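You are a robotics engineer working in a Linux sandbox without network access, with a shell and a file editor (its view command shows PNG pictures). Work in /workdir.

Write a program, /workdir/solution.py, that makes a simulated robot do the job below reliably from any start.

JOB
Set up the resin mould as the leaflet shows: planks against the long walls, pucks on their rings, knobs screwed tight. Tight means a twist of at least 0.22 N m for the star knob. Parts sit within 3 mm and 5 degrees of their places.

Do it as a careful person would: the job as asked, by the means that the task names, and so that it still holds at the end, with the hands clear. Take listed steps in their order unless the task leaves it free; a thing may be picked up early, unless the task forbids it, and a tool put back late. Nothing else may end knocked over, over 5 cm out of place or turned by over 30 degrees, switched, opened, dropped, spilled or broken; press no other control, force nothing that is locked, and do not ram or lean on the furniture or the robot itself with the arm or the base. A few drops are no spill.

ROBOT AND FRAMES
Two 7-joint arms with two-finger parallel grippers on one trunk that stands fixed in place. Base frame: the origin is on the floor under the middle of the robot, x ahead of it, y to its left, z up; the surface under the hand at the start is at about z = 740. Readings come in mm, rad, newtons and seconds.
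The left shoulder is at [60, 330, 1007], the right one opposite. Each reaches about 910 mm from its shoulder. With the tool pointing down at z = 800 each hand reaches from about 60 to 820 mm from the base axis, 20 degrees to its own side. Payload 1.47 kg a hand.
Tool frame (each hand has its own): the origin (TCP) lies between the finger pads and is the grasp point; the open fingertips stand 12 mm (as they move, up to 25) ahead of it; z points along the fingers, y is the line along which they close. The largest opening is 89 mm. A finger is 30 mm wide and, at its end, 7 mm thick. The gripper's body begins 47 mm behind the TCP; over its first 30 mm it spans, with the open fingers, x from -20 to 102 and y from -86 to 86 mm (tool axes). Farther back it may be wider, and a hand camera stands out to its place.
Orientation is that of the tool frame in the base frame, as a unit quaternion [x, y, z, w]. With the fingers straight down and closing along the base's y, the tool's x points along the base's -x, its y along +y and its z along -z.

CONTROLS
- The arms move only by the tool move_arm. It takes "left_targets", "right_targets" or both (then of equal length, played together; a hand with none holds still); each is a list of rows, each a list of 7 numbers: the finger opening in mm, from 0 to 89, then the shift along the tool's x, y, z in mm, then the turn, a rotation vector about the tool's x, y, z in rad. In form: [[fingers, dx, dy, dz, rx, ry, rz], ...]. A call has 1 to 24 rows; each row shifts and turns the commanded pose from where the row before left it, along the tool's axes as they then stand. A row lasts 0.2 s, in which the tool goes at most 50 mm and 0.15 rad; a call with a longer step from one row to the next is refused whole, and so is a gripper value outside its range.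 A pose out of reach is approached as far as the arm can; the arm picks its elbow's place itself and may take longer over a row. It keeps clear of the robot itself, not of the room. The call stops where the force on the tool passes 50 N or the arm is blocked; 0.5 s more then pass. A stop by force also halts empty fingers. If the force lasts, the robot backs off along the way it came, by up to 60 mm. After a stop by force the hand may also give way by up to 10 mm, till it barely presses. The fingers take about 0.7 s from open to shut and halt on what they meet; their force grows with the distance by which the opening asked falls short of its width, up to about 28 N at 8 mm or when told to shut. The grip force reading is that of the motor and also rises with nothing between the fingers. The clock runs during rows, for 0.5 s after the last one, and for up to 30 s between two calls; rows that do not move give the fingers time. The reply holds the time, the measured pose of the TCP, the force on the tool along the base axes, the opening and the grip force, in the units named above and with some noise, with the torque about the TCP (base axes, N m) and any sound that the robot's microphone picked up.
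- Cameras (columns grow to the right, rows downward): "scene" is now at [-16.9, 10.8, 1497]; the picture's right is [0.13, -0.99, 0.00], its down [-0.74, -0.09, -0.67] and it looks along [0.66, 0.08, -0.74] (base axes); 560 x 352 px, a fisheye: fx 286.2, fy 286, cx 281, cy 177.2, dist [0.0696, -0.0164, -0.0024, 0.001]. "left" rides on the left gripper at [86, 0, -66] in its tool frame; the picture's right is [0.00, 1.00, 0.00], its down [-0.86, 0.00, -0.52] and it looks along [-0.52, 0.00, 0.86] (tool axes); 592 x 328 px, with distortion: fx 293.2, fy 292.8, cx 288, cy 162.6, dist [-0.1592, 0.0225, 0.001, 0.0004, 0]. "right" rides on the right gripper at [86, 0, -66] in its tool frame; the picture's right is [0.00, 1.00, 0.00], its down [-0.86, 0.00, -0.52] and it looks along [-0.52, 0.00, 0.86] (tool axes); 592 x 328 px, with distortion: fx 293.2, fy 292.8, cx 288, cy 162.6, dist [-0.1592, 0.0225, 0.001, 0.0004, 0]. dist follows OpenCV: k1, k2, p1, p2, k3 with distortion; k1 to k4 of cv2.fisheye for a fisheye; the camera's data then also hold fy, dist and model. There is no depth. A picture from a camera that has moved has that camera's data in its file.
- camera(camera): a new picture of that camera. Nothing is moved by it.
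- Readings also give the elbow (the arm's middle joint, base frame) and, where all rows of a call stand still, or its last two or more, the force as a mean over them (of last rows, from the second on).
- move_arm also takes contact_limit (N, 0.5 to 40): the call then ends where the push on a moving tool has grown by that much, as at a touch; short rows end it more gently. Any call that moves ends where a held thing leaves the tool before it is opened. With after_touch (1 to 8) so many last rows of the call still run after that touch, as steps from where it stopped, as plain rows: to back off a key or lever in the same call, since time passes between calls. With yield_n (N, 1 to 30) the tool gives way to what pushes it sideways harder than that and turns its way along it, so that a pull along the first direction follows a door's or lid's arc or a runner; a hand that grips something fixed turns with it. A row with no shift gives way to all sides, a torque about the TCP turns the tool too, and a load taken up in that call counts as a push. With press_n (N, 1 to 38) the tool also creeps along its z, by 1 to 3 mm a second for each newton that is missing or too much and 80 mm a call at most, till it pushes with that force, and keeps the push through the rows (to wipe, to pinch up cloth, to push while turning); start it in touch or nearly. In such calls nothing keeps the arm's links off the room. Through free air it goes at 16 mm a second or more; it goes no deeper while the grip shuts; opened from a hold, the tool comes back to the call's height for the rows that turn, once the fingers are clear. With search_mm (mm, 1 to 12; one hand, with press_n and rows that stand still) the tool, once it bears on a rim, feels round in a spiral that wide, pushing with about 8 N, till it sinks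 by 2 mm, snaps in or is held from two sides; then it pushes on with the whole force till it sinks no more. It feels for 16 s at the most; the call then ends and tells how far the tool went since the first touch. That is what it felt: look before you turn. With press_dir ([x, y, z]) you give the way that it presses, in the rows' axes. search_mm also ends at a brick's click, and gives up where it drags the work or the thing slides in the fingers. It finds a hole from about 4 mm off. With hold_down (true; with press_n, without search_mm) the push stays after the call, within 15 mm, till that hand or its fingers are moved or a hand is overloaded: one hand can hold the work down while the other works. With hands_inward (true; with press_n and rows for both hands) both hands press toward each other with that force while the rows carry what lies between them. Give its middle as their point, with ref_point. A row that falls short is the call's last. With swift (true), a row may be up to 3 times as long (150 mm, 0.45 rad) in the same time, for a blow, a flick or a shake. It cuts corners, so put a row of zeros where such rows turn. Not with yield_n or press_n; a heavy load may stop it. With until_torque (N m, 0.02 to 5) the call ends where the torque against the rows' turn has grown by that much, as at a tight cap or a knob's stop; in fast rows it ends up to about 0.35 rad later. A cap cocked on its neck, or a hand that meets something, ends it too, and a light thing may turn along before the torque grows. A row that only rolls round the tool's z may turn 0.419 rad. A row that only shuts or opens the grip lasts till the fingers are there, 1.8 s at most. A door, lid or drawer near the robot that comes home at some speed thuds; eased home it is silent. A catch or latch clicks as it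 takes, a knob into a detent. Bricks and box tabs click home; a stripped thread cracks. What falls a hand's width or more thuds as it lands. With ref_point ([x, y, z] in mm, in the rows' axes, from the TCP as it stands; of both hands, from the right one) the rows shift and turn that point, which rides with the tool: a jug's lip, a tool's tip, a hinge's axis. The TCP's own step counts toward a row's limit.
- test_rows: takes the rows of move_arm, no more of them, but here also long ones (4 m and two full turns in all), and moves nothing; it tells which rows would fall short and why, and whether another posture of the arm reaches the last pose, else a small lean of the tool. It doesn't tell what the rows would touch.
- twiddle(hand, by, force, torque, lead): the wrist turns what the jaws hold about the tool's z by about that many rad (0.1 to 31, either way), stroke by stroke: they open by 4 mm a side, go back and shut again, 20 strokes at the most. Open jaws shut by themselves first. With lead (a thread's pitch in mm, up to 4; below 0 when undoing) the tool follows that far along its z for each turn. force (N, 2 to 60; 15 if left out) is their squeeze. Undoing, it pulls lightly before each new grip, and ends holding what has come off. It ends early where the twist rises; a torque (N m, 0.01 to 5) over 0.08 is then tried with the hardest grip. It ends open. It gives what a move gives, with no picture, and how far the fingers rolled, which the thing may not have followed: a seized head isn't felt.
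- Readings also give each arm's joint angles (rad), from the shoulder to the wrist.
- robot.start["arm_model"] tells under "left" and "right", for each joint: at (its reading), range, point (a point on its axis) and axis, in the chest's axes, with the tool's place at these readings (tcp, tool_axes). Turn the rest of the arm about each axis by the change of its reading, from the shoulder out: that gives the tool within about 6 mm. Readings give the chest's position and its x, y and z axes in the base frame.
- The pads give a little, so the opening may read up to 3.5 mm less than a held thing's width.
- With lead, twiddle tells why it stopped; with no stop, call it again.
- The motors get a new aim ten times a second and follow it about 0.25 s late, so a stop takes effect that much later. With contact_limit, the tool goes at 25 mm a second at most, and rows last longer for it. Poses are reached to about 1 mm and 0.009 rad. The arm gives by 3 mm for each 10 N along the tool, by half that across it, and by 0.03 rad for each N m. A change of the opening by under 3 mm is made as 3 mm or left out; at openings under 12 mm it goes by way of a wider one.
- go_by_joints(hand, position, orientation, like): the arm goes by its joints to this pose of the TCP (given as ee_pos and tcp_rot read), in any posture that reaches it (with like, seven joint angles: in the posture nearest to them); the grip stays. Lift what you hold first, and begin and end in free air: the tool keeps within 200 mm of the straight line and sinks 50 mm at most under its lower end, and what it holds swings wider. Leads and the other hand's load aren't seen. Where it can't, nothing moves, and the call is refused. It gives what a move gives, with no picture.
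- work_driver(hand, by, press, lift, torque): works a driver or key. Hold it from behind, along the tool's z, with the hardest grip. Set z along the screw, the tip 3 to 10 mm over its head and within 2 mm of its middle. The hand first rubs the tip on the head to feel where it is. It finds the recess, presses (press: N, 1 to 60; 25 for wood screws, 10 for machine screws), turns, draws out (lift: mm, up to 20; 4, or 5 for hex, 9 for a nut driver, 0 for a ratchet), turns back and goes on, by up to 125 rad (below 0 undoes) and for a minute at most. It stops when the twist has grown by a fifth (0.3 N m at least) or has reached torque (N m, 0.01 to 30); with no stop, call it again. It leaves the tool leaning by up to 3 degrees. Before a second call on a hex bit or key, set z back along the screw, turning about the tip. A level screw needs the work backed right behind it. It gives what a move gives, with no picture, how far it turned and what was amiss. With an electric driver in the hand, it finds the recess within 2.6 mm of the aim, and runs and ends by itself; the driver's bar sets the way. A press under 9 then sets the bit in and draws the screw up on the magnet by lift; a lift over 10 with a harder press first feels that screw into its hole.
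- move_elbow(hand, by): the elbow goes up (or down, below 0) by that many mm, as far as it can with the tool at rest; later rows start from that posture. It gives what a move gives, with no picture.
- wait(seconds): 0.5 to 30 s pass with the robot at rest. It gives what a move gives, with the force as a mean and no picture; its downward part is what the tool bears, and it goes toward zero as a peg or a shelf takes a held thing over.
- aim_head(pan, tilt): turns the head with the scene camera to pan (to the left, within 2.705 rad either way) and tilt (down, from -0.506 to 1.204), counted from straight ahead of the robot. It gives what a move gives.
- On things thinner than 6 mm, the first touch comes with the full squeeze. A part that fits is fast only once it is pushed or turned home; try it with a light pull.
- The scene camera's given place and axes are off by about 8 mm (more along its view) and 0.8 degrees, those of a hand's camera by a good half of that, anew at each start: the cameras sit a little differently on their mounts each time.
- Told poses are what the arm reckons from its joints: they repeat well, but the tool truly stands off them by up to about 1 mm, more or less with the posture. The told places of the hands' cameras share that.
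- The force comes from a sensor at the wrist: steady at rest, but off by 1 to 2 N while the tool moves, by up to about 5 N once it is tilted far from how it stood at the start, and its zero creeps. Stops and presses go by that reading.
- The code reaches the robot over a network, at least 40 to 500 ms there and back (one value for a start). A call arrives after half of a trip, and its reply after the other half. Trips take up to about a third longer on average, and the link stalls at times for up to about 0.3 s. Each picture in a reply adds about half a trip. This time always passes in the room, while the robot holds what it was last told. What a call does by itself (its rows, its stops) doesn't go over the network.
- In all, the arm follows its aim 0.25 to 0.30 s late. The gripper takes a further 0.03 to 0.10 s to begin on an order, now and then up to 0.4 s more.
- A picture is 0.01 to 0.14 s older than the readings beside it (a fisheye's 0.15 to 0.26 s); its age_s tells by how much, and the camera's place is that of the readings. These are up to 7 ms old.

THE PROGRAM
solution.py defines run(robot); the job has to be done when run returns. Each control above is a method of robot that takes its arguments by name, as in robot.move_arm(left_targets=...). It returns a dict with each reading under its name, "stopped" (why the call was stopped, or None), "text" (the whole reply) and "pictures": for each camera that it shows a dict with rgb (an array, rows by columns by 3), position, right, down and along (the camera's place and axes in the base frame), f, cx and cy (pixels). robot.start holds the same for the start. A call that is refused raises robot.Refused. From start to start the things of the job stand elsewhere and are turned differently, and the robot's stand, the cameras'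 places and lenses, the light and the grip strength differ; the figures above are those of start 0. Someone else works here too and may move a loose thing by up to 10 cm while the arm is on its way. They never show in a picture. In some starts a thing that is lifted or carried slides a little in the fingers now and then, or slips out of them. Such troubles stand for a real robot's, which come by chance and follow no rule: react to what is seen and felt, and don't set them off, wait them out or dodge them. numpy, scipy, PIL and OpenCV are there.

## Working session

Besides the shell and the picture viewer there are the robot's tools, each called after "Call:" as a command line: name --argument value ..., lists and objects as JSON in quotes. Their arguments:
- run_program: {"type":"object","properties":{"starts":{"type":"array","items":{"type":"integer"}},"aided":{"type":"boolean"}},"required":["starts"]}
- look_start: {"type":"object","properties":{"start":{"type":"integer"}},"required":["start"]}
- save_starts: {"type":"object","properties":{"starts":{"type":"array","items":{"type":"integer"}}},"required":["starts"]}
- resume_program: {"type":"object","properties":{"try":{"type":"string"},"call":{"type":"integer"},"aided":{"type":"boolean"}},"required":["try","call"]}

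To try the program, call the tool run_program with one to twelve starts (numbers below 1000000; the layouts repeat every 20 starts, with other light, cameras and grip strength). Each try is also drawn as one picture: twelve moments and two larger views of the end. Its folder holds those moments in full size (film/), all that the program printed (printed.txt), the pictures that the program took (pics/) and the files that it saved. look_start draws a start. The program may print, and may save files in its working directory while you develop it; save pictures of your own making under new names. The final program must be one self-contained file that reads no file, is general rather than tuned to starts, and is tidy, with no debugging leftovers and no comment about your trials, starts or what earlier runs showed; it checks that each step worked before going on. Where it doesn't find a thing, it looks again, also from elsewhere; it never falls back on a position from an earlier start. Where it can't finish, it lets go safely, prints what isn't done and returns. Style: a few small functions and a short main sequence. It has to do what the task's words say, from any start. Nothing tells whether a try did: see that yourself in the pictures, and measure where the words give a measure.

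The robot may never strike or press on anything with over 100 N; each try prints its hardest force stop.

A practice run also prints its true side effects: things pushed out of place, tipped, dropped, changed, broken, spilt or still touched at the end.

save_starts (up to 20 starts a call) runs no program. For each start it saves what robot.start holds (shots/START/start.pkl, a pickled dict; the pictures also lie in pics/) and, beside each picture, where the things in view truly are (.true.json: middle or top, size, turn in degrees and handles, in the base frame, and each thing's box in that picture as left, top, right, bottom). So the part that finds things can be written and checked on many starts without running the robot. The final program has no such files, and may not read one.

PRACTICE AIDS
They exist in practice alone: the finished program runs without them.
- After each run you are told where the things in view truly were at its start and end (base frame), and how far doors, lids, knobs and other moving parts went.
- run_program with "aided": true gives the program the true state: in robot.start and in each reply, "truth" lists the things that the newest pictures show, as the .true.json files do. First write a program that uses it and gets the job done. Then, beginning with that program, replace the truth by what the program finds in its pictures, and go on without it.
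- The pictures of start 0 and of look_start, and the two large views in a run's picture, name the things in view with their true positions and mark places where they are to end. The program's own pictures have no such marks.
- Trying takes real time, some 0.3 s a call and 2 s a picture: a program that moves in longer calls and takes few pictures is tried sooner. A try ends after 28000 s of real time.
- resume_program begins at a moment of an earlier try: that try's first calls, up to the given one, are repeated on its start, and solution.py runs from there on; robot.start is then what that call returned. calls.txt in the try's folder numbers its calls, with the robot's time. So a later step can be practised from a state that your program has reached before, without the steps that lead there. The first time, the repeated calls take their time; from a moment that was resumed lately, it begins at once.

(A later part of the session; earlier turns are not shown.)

```bash
cd /workdir; cat dev/p3_hand.py; cat /tmp/pic_stub.py; cat dev/base0.py
```

```text
# ---------------------------------------------------------------- the arms

FLIP = np.diag([1.0, -1.0, -1.0, 1.0])


class Hand:
    """One arm with its gripper and camera."""

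    def __init__(self, robot, side):
        self.robot, self.side, self.sign = robot, side, 1 if side == "left" else -1
        self.shoulder = np.add(robot.start["chest position"], robot.start["arm_model"][side]["point"][0])
        self.read(robot.start)
        self.grip = 89.0
        self.given_mount = inv(self.pose) @ camera_pose(robot.start["pictures"][side])
        self.mount = self.given_mount

    def read(self, reply):
        tool = frame(*reply[self.side + "_ee_pos"])
        tool[:3, :3] = Rotation.from_quat(reply[self.side + "_tcp_rot"]).as_matrix()
        self.pose = tool @ FLIP
        self.joints = np.array(reply[self.side + "_joint angles"])
        self.opening = reply[self.side + "_opening"]
        self.force = np.array(reply[self.side + "_ft_force"])
        self.torque = np.array(reply[self.side + "_torque"])
        return reply["stopped"]

    def bearing(self, pose):
        x, y = pose[:2, 3] - self.shoulder[:2]
        return np.degrees(np.arctan2(y, x))

    def twist(self, pose):
        """The turn of the last joint: 0 with the camera pointing away from the shoulder."""
        return wrap(np.degrees(np.arctan2(pose[1, 0], pose[0, 0])) - self.bearing(pose))

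    def slack(self, pose):
        """How far a pose lies within the arm's stretch and the wrist's ranges, below 0 if it is out of reach."""
        up = pose[:3, 2]
        wrist = pose[:3, 3] + 247 * up - self.shoulder
        wrist -= 76 * unit(wrist - up * (wrist @ up))
        span, out = norm(wrist), unit(wrist * (1, 1, 0))
        spread = np.arccos(np.clip((351 ** 2 + span ** 2 - 298 ** 2) / (2 * 351 * span), -1, 1))
        bend = np.degrees(np.arctan2(up[2], -up @ out) + np.arcsin(wrist[2] / span) - spread) - 12.7
        return min(643 - span, span - 200, 2 * (bend - 12), 2 * (162 - abs(self.twist(pose))))

    def follow(self, poses, grips=None, **options):
        """Passes through the poses, one a row, and tells why it stopped early."""
        rows = []
        for before, after, grip in zip([self.pose] + poses, poses, grips or [self.grip] * len(poses)):
            step = FLIP @ inv(before) @ after @ FLIP
            rows.append(np.r_[grip, step[:3, 3], Rotation.from_matrix(step[:3, :3]).as_rotvec()].tolist())
        for first in range(0, len(rows), 24):
            stopped = self.read(self.robot.move_arm(**{self.side + "_targets": rows[first:first + 24]}, **options))
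            if stopped:
                return stopped
        return None

    def move(self, pose, step=40.0, turn=7.5, **options):
        """Goes straight to a pose, turning the way round that the last joint allows."""
        start, last = numbers(self.pose), np.degrees(self.joints[6]) * self.sign
        change = numbers(pose) - start
        change[3] = (self.twist(pose) - last - wrap(self.twist(self.pose) - last)
                     + self.bearing(pose) - self.bearing(self.pose))
        count = int(max(norm(change[:3]) / step, norm(change[3:]) / turn)) + 1
        return self.follow([frame(*start + change * (i + 1) / count) for i in range(count)], **options)

    def shift(self, x=0.0, y=0.0, z=0.0, **options):
        return self.move(frame(x, y, z) @ self.pose, **options)

    def set_fingers(self, opening):
        self.grip = float(opening)
        self.follow([self.pose])

    def look(self):
        self.read(self.robot.wait(seconds=0.5))
        data = self.robot.camera(camera=self.side)["pictures"][self.side]
        pose = self.pose.copy()
        pose[:3, :3] = (camera_pose(data) @ inv(self.given_mount))[:3, :3]
        return Picture(data, pose @ self.mount, pose, self.opening)

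def camera_pose(data):
    pose = frame(*data["position"])
    pose[:3, :3] = Rotation.from_matrix(np.c_[data["right"], data["down"], data["along"]]).as_matrix()
    return pose
def Picture(*a): return a
import numpy as np, cv2, pickle
from scipy.spatial.transform import Rotation as Rot

def rays(pic, uv):
    uv = np.asarray(uv, float).reshape(-1, 1, 2)
    K = np.array([[pic['f'], 0, pic['cx']], [0, pic['fy'], pic['cy']], [0, 0, 1.]])
    d = np.array(pic['dist'], float)
    if pic['model'] == 'fisheye':
        n = cv2.fisheye.undistortPoints(uv, K, d)
    else:
        n = cv2.undistortPointsIter(uv, K, d, None, None, (3, 40, 1e-8))
    n = n.reshape(-1, 2)
    return n[:, :1] * np.array(pic['right']) + n[:, 1:] * np.array(pic['down']) + np.array(pic['along'])

def on_plane(pic, uv, z):
    r = rays(pic, uv); p = np.array(pic['position'])
    return p + r * ((z - p[2]) / r[:, 2:])

def project(pic, P):
    P = np.asarray(P, float); q = P - np.array(pic['position'])
    x, y, z = q @ np.array(pic['right']), q @ np.array(pic['down']), q @ np.array(pic['along'])
    z = np.maximum(z, 1e-3); x = x / z; y = y / z
    d = pic['dist']; r2 = x * x + y * y
    if pic['model'] == 'fisheye':
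        r = np.sqrt(r2) + 1e-12; t = np.arctan(r); t2 = t * t
        s = t * (1 + t2 * (d[0] + t2 * (d[1] + t2 * (d[2] + t2 * d[3])))) / r
        u, v = x * s, y * s
    else:
        r2 = np.minimum(r2, 4)
        s = 1 + r2 * (d[0] + r2 * (d[1] + r2 * d[4]))
        u = x * s + 2 * d[2] * x * y + d[3] * (r2 + 2 * x * x)
        v = y * s + d[2] * (r2 + 2 * y * y) + 2 * d[3] * x * y
    return np.stack([u * pic['f'] + pic['cx'], v * pic['fy'] + pic['cy']], -1)


def wrap(a): return (a + 180.) % 360. - 180.
FLIP = Rot.from_quat([1, 0, 0, 0])
def pose(heading=0., tilt=0., lean=0.):
    """tilt>0: fingers point toward the camera's side (camera rises)."""
    return Rot.from_euler('ZYX', [heading, -tilt, lean], degrees=True) * FLIP
def angles(rot):
    h, t, l = (rot * FLIP.inv()).as_euler('ZYX', degrees=True)
    return np.array([h, -t, l])

class Arm:
    def __init__(s, robot, side):
        s.robot, s.side = robot, side
        s.sg = 1 if side == 'left' else -1
        s.sh = np.array([60., 330. * s.sg, 1007.])
        s.take(robot.start); s.grip = min(89., s.r[side + '_opening'])
    def take(s, r):
        s.r = r
        s.pos = np.array(r[s.side + '_ee_pos'], float); s.rot = Rot.from_quat(r[s.side + '_tcp_rot'])
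        s.q = np.array(r[s.side + '_joint angles']); s.F = np.array(r[s.side + '_ft_force']); s.T = np.array(r[s.side + '_torque'])
        s.w = r[s.side + '_opening']
        return r
    def bearing(s, p): return np.degrees(np.arctan2(p[1] - s.sh[1], p[0] - s.sh[0]))
    def rows(s, pos, rot, step=45., turn=7.5):
        pos = np.array(pos, float)
        a0, a1 = angles(s.rot), angles(rot)
        q7 = np.degrees(s.q[6]) * s.sg
        psi0 = q7 + wrap(a0[0] - s.bearing(s.pos) - q7)
        psi1 = wrap(a1[0] - s.bearing(pos))
        da = a1 - a0; da[0] = psi1 - psi0 + s.bearing(pos) - s.bearing(s.pos)
        d = pos - s.pos
        n = max(1, int(np.ceil(max(np.linalg.norm(d) / step, np.linalg.norm(da) / turn))))
        out, prev = [], s.rot
        for i in range(1, n + 1):
            nxt = pose(*(a0 + da * i / n))
            out.append([s.grip, *prev.inv().apply(d / n), *(prev.inv() * nxt).as_rotvec()]); prev = nxt
        return out
    def send(s, rows, **k):
        for i in range(0, len(rows), 24):
            r = s.take(s.robot.move_arm(**{s.side + '_targets': [[float(v) for v in row] for row in rows[i:i + 24]]}, **k))
            if r['stopped']: print('stopped', r['stopped']); break
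        return r
    def go(s, pos, rot=None, step=45., **k):
        rot = s.rot if rot is None else rot
        r = s.send(s.rows(pos, rot, step), **k)
        if 0: print(s.side, 'go', np.round(pos, 1), np.round(angles(rot), 1), 'err', np.round(s.pos - pos, 1), np.round(wrap(angles(s.rot) - angles(rot)), 2), 'q', s.q, 'F', s.F, 't', r['time_s'])
        return r
    def fingers(s, w):
        s.grip = w
        return s.send([[w, 0, 0, 0, 0, 0, 0]])
    def look(s):
        p0, r0 = s.pos, s.rot
        s.take(s.robot.wait(seconds=0.5)); r = s.robot.camera(camera=s.side)
        c = r['pictures'][s.side]
        p = dict(r['pictures'][s.side]); p['tcp'] = s.pos; p['rot'] = s.rot.as_matrix(); p['side'] = s.side; p['w'] = s.w; p['q'] = s.q
        return p
    def view(s, target, dist, heading, tilt=31.):
        rot = pose(heading, tilt)
        cam = np.array(target, float) - dist * rot.apply([-.5175, 0, .8557])
        s.go(cam - rot.apply([86, 0, -66]), rot)
        return s.look()
```

```bash
cd /workdir; cat dev/meas.py; cat solution.py | sed -n '/^def run/,$p'; ls start0 start0/pics shots/2 shots/2/pics; python3 -c "
import pickle
d=pickle.load(open('runs/008_start2/pics.pkl','rb'))
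print(d.keys()); print(d['scene'][0].keys()); print({k:v for k,v in d['scene'][0].items() if k!='rgb'}); print(d['truth'])
"
```

```text
from base0 import *
from scipy.optimize import least_squares
np.set_printoptions(suppress=True,precision=2,linewidth=180)
C0=np.array([[0,1,0],[-.8557,0,-.5175],[-.5175,0,.8557]]).T
def corrected(p,c,mode='pic'):
    C=np.array([p['right'],p['down'],p['along']]).T
    C=Rot.from_matrix(C).as_matrix()
    R=C@C0.T
    q=dict(p)
    q['position']=(p['position'] if mode=='pic' else p['tcp']+R@[86,0,-66])+R@c[:3]
    C=R@Rot.from_rotvec(np.array(c[3:6])/100).as_matrix()@C0
    q['right'],q['down'],q['along']=C.T
    if len(c)>6:
        q['f']=p['f']+c[6]; q['fy']=p['fy']+c[6]; q['cx']=p['cx']+c[7]; q['cy']=p['cy']+c[8]; q['dist']=p['dist']+np.array([c[9]/100,0,0,0,0])
    return q
def ortho(p,z,c,yaw,hx,hy,res):
    X,Y=np.meshgrid(np.arange(hx,-hx,-res),np.arange(hy,-hy,-res),indexing='ij')
    a=np.radians(yaw)
    uv=project(p,np.stack([c[0]+X*np.cos(a)-Y*np.sin(a),c[1]+X*np.sin(a)+Y*np.cos(a),np.full_like(X,z,float)],-1)).astype(np.float32)
    return cv2.remap(p['rgb'],uv[...,0],uv[...,1],cv2.INTER_CUBIC)
def snap(img,uv,n,reach):
    t=np.arange(-reach-1,reach+1.01,.5); tan=n[:,::-1]*[1,-1]
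    prof=0
    for k in(-1.5,0,1.5):
        g=(uv[:,None]+t[None,:,None]*n[:,None]+k*tan[:,None]).astype(np.float32)
        prof=prof+cv2.remap(img,g[...,0],g[...,1],cv2.INTER_CUBIC,borderMode=cv2.BORDER_REPLICATE)/3
    d=np.linalg.norm(prof[:,2:]-prof[:,:-2],axis=2); t=t[1:-1]
    i=np.clip(d.argmax(1),1,len(t)-2); r=np.arange(len(i))
    a,b,c=d[r,i-1],d[r,i],d[r,i+1]
    off=t[i]+.25*(a-c)/np.minimum(a-2*b+c,-1e-6)
    ok=(b>=a)&(b>=c)&(prof.max(2).min(1)>18)
    return off,np.where(ok,b,0)
def place(P,x,y,yaw):
    a=np.radians(yaw); R=np.array([[np.cos(a),-np.sin(a),0],[np.sin(a),np.cos(a),0],[0,0,1]])
    return P@R.T+[x,y,0]
def seg(a,b,n):
    a,b=np.array(a,float),np.array(b,float); t=(np.arange(n)[:,None]+.5)/n
    return a+(b-a)*t, np.tile((b-a)/np.linalg.norm(b-a),(n,1))
def fingermask(p):
    m=(cv2.GaussianBlur(p['rgb'],(0,0),1.5).max(2)<52).astype(np.uint8); m[:200]=0
    return cv2.dilate(m,np.ones((9,9),np.uint8))>0
def fit(pics,model,x0,free,reaches,mode='pic',minstr=4,prior=None):
    """model(x,pic)->(corrected pic, P, T)"""
    x=dict(x0)
    for reach in reaches:
        obs=[]
        for p in pics:
            q,P,T,vis=model(x,p); uv=project(q,P); t=project(q,P+T*.5)-uv
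            t/=np.linalg.norm(t,axis=1)[:,None]+1e-9; n=t[:,::-1]*[1,-1]
            ok=vis&(uv[:,0]>6)&(uv[:,0]<585)&(uv[:,1]>6)&(uv[:,1]<321)
            ok[ok]&=~fingermask(p)[uv[ok,1].astype(int),uv[ok,0].astype(int)]
            if not ok.any(): continue
            off,st=snap(p['rgb'].astype(np.float32),uv[ok],n[ok],reach)
            idx=np.flatnonzero(ok)[st>minstr]; off=off[st>minstr]
            obs.append((p,idx,uv[idx]+off[:,None]*n[idx],n[idx]))
        def res(v,split=False):
            y=dict(x); y.update(zip(free,v)); out=[]
            for p,idx,tg,n in obs:
                q,P,T,vis=model(y,p); out.append(((project(q,P[idx])-tg)*n).sum(1))
            if split: return out
            out.append(np.array([(y[k]-x0[k])*(prior or {}).get(k,.02) for k in free]))
            return np.concatenate(out)
        s=least_squares(res,[x[k] for k in free],loss='cauchy',f_scale=max(.25,reach/8),max_nfev=12)
        x.update(zip(free,s.x)); r=res(s.x,True)
    print('mad',np.median(np.abs(np.concatenate(r))).round(3),len(np.concatenate(r)),np.array([np.median(np.abs(a)) for a in r]))
    print({k:round(float(x[k]),2) for k in free})
    return x,obs,r
def cam(x,p,mode='pic'):
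    return corrected(p,np.array([x.get(p['side'][0]+str(i),0.) for i in range(10)]),mode)
def run(robot):
    import pickle
    np.set_printoptions(suppress=True, precision=2, linewidth=200)
    H = [Hand(robot, s) for s in ('left', 'right')]
    out = {}
    for h in H:
        h.move(frame(340, 520 * h.sign, 1000, 35 * h.sign)); print(h.joints, h.slack(h.pose))
    r = robot.aim_head(pan=0, tilt=0.93); print(r['pictures'].keys())
    robot.wait(seconds=0.5)
    d = robot.camera(camera='scene'); out['scene'] = (d['pictures']['scene'], camera_pose(d['pictures']['scene']))
    T = d['truth']; T = T['things'] if isinstance(T, dict) else T
    out['truth'] = T
    lw = min([t['centre'] for t in T if t['name'].startswith('long')], key=lambda c: c[1])
    B = np.array([np.mean([t['centre'][0] for t in T if 'puck' in t['name']]) + 190, lw[1] - 195, 758])
    def view(h, target, yaw, dist):
        P = frame(0, 0, 0, yaw); P[:3, 3] = np.array(target) - apply(P, h.mount[:3, 3] + dist * h.mount[:3, 2])
        while h.slack(P) < 10 and norm(P[:2, 3] - h.shoulder[:2]) > 500: P[:2, 3] -= 10 * unit(P[:2, 3] - h.shoulder[:2])
        h.move(P); print(h.side, numbers(P), h.slack(P), numbers(h.pose) - numbers(P), h.joints)
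        return h.look()
    for h in H:
        b = h.bearing(frame(*B))
        out[h.side] = [view(h, B, b + a, 270) for a in (-135, -45, 45, 135)]
        out[h.side + 'parts'] = []
        for name in (('long', 'pale', 'dark', 'pressure') if h.sign > 0 else ('short', 'bow', 'clamp', 'star')):
            t = [t for t in T if t['name'].startswith(name)]
            if t:
                yaw = wrap(2 * t[0]['yaw'] + (180 if name == 'bow' else 0)) / 2
                p = view(h, t[0]['centre'], yaw, 270); out[h.side + 'parts'].append((name, p))
        h.move(frame(340, 520 * h.sign, 1000, 35 * h.sign))
    pickle.dump(out, open('pics.pkl', 'wb'))
shots/2:
pics
start.pkl

shots/2/pics:
000_left.json
000_left.png
000_left.true.json
000_right.json
000_right.png
000_right.true.json
000_scene.json
000_scene.png
000_scene.true.json

start0:
pics

start0/pics:
000_left.json
000_left.png
000_right.json
000_right.png
000_scene.json
000_scene.png
dict_keys(['scene', 'truth', 'left', 'leftparts', 'right', 'rightparts'])
dict_keys(['position', 'right', 'down', 'along', 'f', 'cx', 'cy', 'fy', 'dist', 'model', 'age_s', 'rgb'])
{'position': array([ -21.9,    0. , 1489.4]), 'right': array([ 5.e-04, -1.e+00,  0.e+00]), 'down': array([-8.013e-01, -4.000e-04, -5.983e-01]), 'along': array([ 5.983e-01,  3.000e-04, -8.013e-01]), 'f': 286.2, 'cx': 281.0, 'cy': 177.2, 'fy': 286.0, 'dist': array([ 0.0696, -0.0164, -0.0024,  0.001 ]), 'model': 'fisheye', 'age_s': 0.206}
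[{'name': 'long mould wall', 'centre': [692.0, 262.0, 761.0], 'size': [288.0, 12.0, 42.0], 'yaw': -6.0, 'tilt': 0, 'foot_top_z': [740.0, 782.0]}, {'name': 'short mould wall', 'centre': [717.0, -283.0, 761.0], 'size': [147.0, 12.0, 42.0], 'yaw': 7.0, 'tilt': 0, 'foot_top_z': [740.0, 782.0]}, {'name': 'clamp bar', 'centre': [715.0, -161.0, 747.0], 'size': [244.0, 28.0, 14.0], 'yaw': 1.0, 'tilt': 0, 'foot_top_z': [740.0, 754.0]}, {'name': 'long mould wall', 'centre': [712.0, 331.0, 761.0], 'size': [288.0, 12.0, 42.0], 'yaw': -4.0, 'tilt': 0, 'foot_top_z': [740.0, 782.0]}, {'name': 'short mould wall', 'centre': [690.0, -411.0, 761.0], 'size': [147.0, 12.0, 42.0], 'yaw': -38.0, 'tilt': 0, 'foot_top_z': [740.0, 782.0]}, {'name': 'clamp bar', 'centre': [652.0, -236.0, 747.0], 'size': [244.0, 28.0, 14.0], 'yaw': 0.0, 'tilt': 0, 'foot_top_z': [740.0, 754.0]}, {'name': 'pale oak plank', 'centre': [736.0, 408.0, 750.0], 'size': [238.0, 52.0, 20.0], 'yaw': -6.0, 'tilt': 0, 'foot_top_z': [740.0, 760.0]}, {'name': 'dark oak plank', 'centre': [770.0, 534.0, 750.0], 'size': [238.0, 52.0, 20.0], 'yaw': -10.0, 'tilt': 0, 'foot_top_z': [740.0, 760.0]}, {'name': 'bow tie', 'centre': [497.0, -296.0, 748.0], 'size': [28.0, 72.0, 16.0], 'yaw': -90.0, 'tilt': 0, 'foot_top_z': [740.0, 756.0]}, {'name': 'pressure puck', 'centre': [504.0, 233.0, 748.0], 'size': [28.0, 28.0, 17.0], 'yaw': -112.0, 'tilt': 0, 'foot_top_z': [740.0, 757.0]}, {'name': 'pressure puck', 'centre': [521.0, 172.0, 748.0], 'size': [28.0, 28.0, 17.0], 'yaw': -92.0, 'tilt': 0, 'foot_top_z': [740.0, 757.0]}, {'name': 'pressure puck', 'centre': [508.0, 119.0, 748.0], 'size': [28.0, 28.0, 17.0], 'yaw': -92.0, 'tilt': 0, 'foot_top_z': [740.0, 757.0]}, {'name': 'pressure puck', 'centre': [493.0, 66.0, 748.0], 'size': [28.0, 28.0, 17.0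], 'yaw': 159.0, 'tilt': 0, 'foot_top_z': [740.0, 757.0]}, {'name': 'star knob', 'centre': [517.0, -1.0, 750.0], 'size': [37.0, 32.0, 21.0], 'yaw': -95.0, 'tilt': 0, 'foot_top_z': [740.0, 761.0]}, {'name': 'star knob', 'centre': [466.0, -85.0, 750.0], 'size': [37.0, 32.0, 21.0], 'yaw': -76.0, 'tilt': 0, 'foot_top_z': [740.0, 761.0]}, {'name': 'star knob', 'centre': [514.0, -153.0, 750.0], 'size': [37.0, 32.0, 21.0], 'yaw': -39.0, 'tilt': 0, 'foot_top_z': [740.0, 761.0]}]
```

View /workdir/start0/pics/000_scene.png

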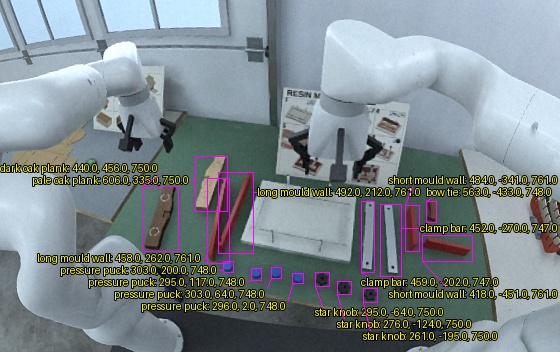

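```bash
cd /workdir; python3 -c "
import pickle,numpy as np,cv2
ims=[]
for s in (2,3,4,6,15):
    d=pickle.load(open(f'runs/008_start{s}/pics.pkl','rb'))
    ims.append(d['scene'][0]['rgb'])
ims.append(ims[0]*0)
m=np.vstack([np.hstack(ims[:3]),np.hstack(ims[3:])])
cv2.imwrite('tmp/a.png',m[...,::-1])
"
```

```text
(no output)
```

View /workdir/tmp/a.png

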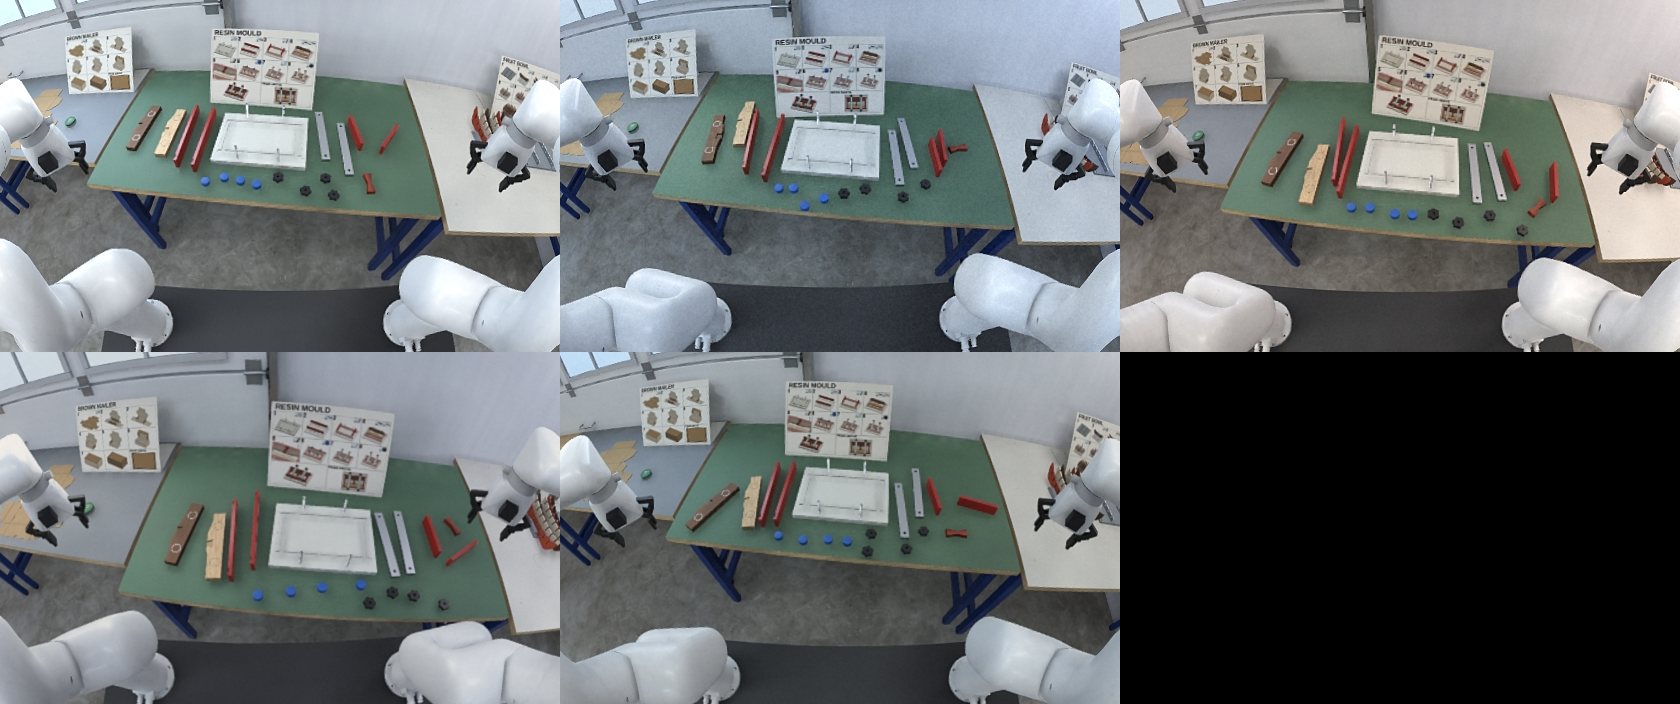

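```bash
cd /workdir; python3 -c "
import pickle,numpy as np,cv2
d=pickle.load(open('runs/008_start3/pics.pkl','rb'))
ims=[p[0]['rgb'] for p in d['left'][:2]+d['right'][:2]]+[p[1][0]['rgb'] for p in d['leftparts']+d['rightparts']]
m=np.vstack([np.hstack(ims[i:i+3]) for i in range(0,12,3)])
cv2.imwrite('tmp/a.png',m[...,::-1])
"
```

```text
(no output)
```

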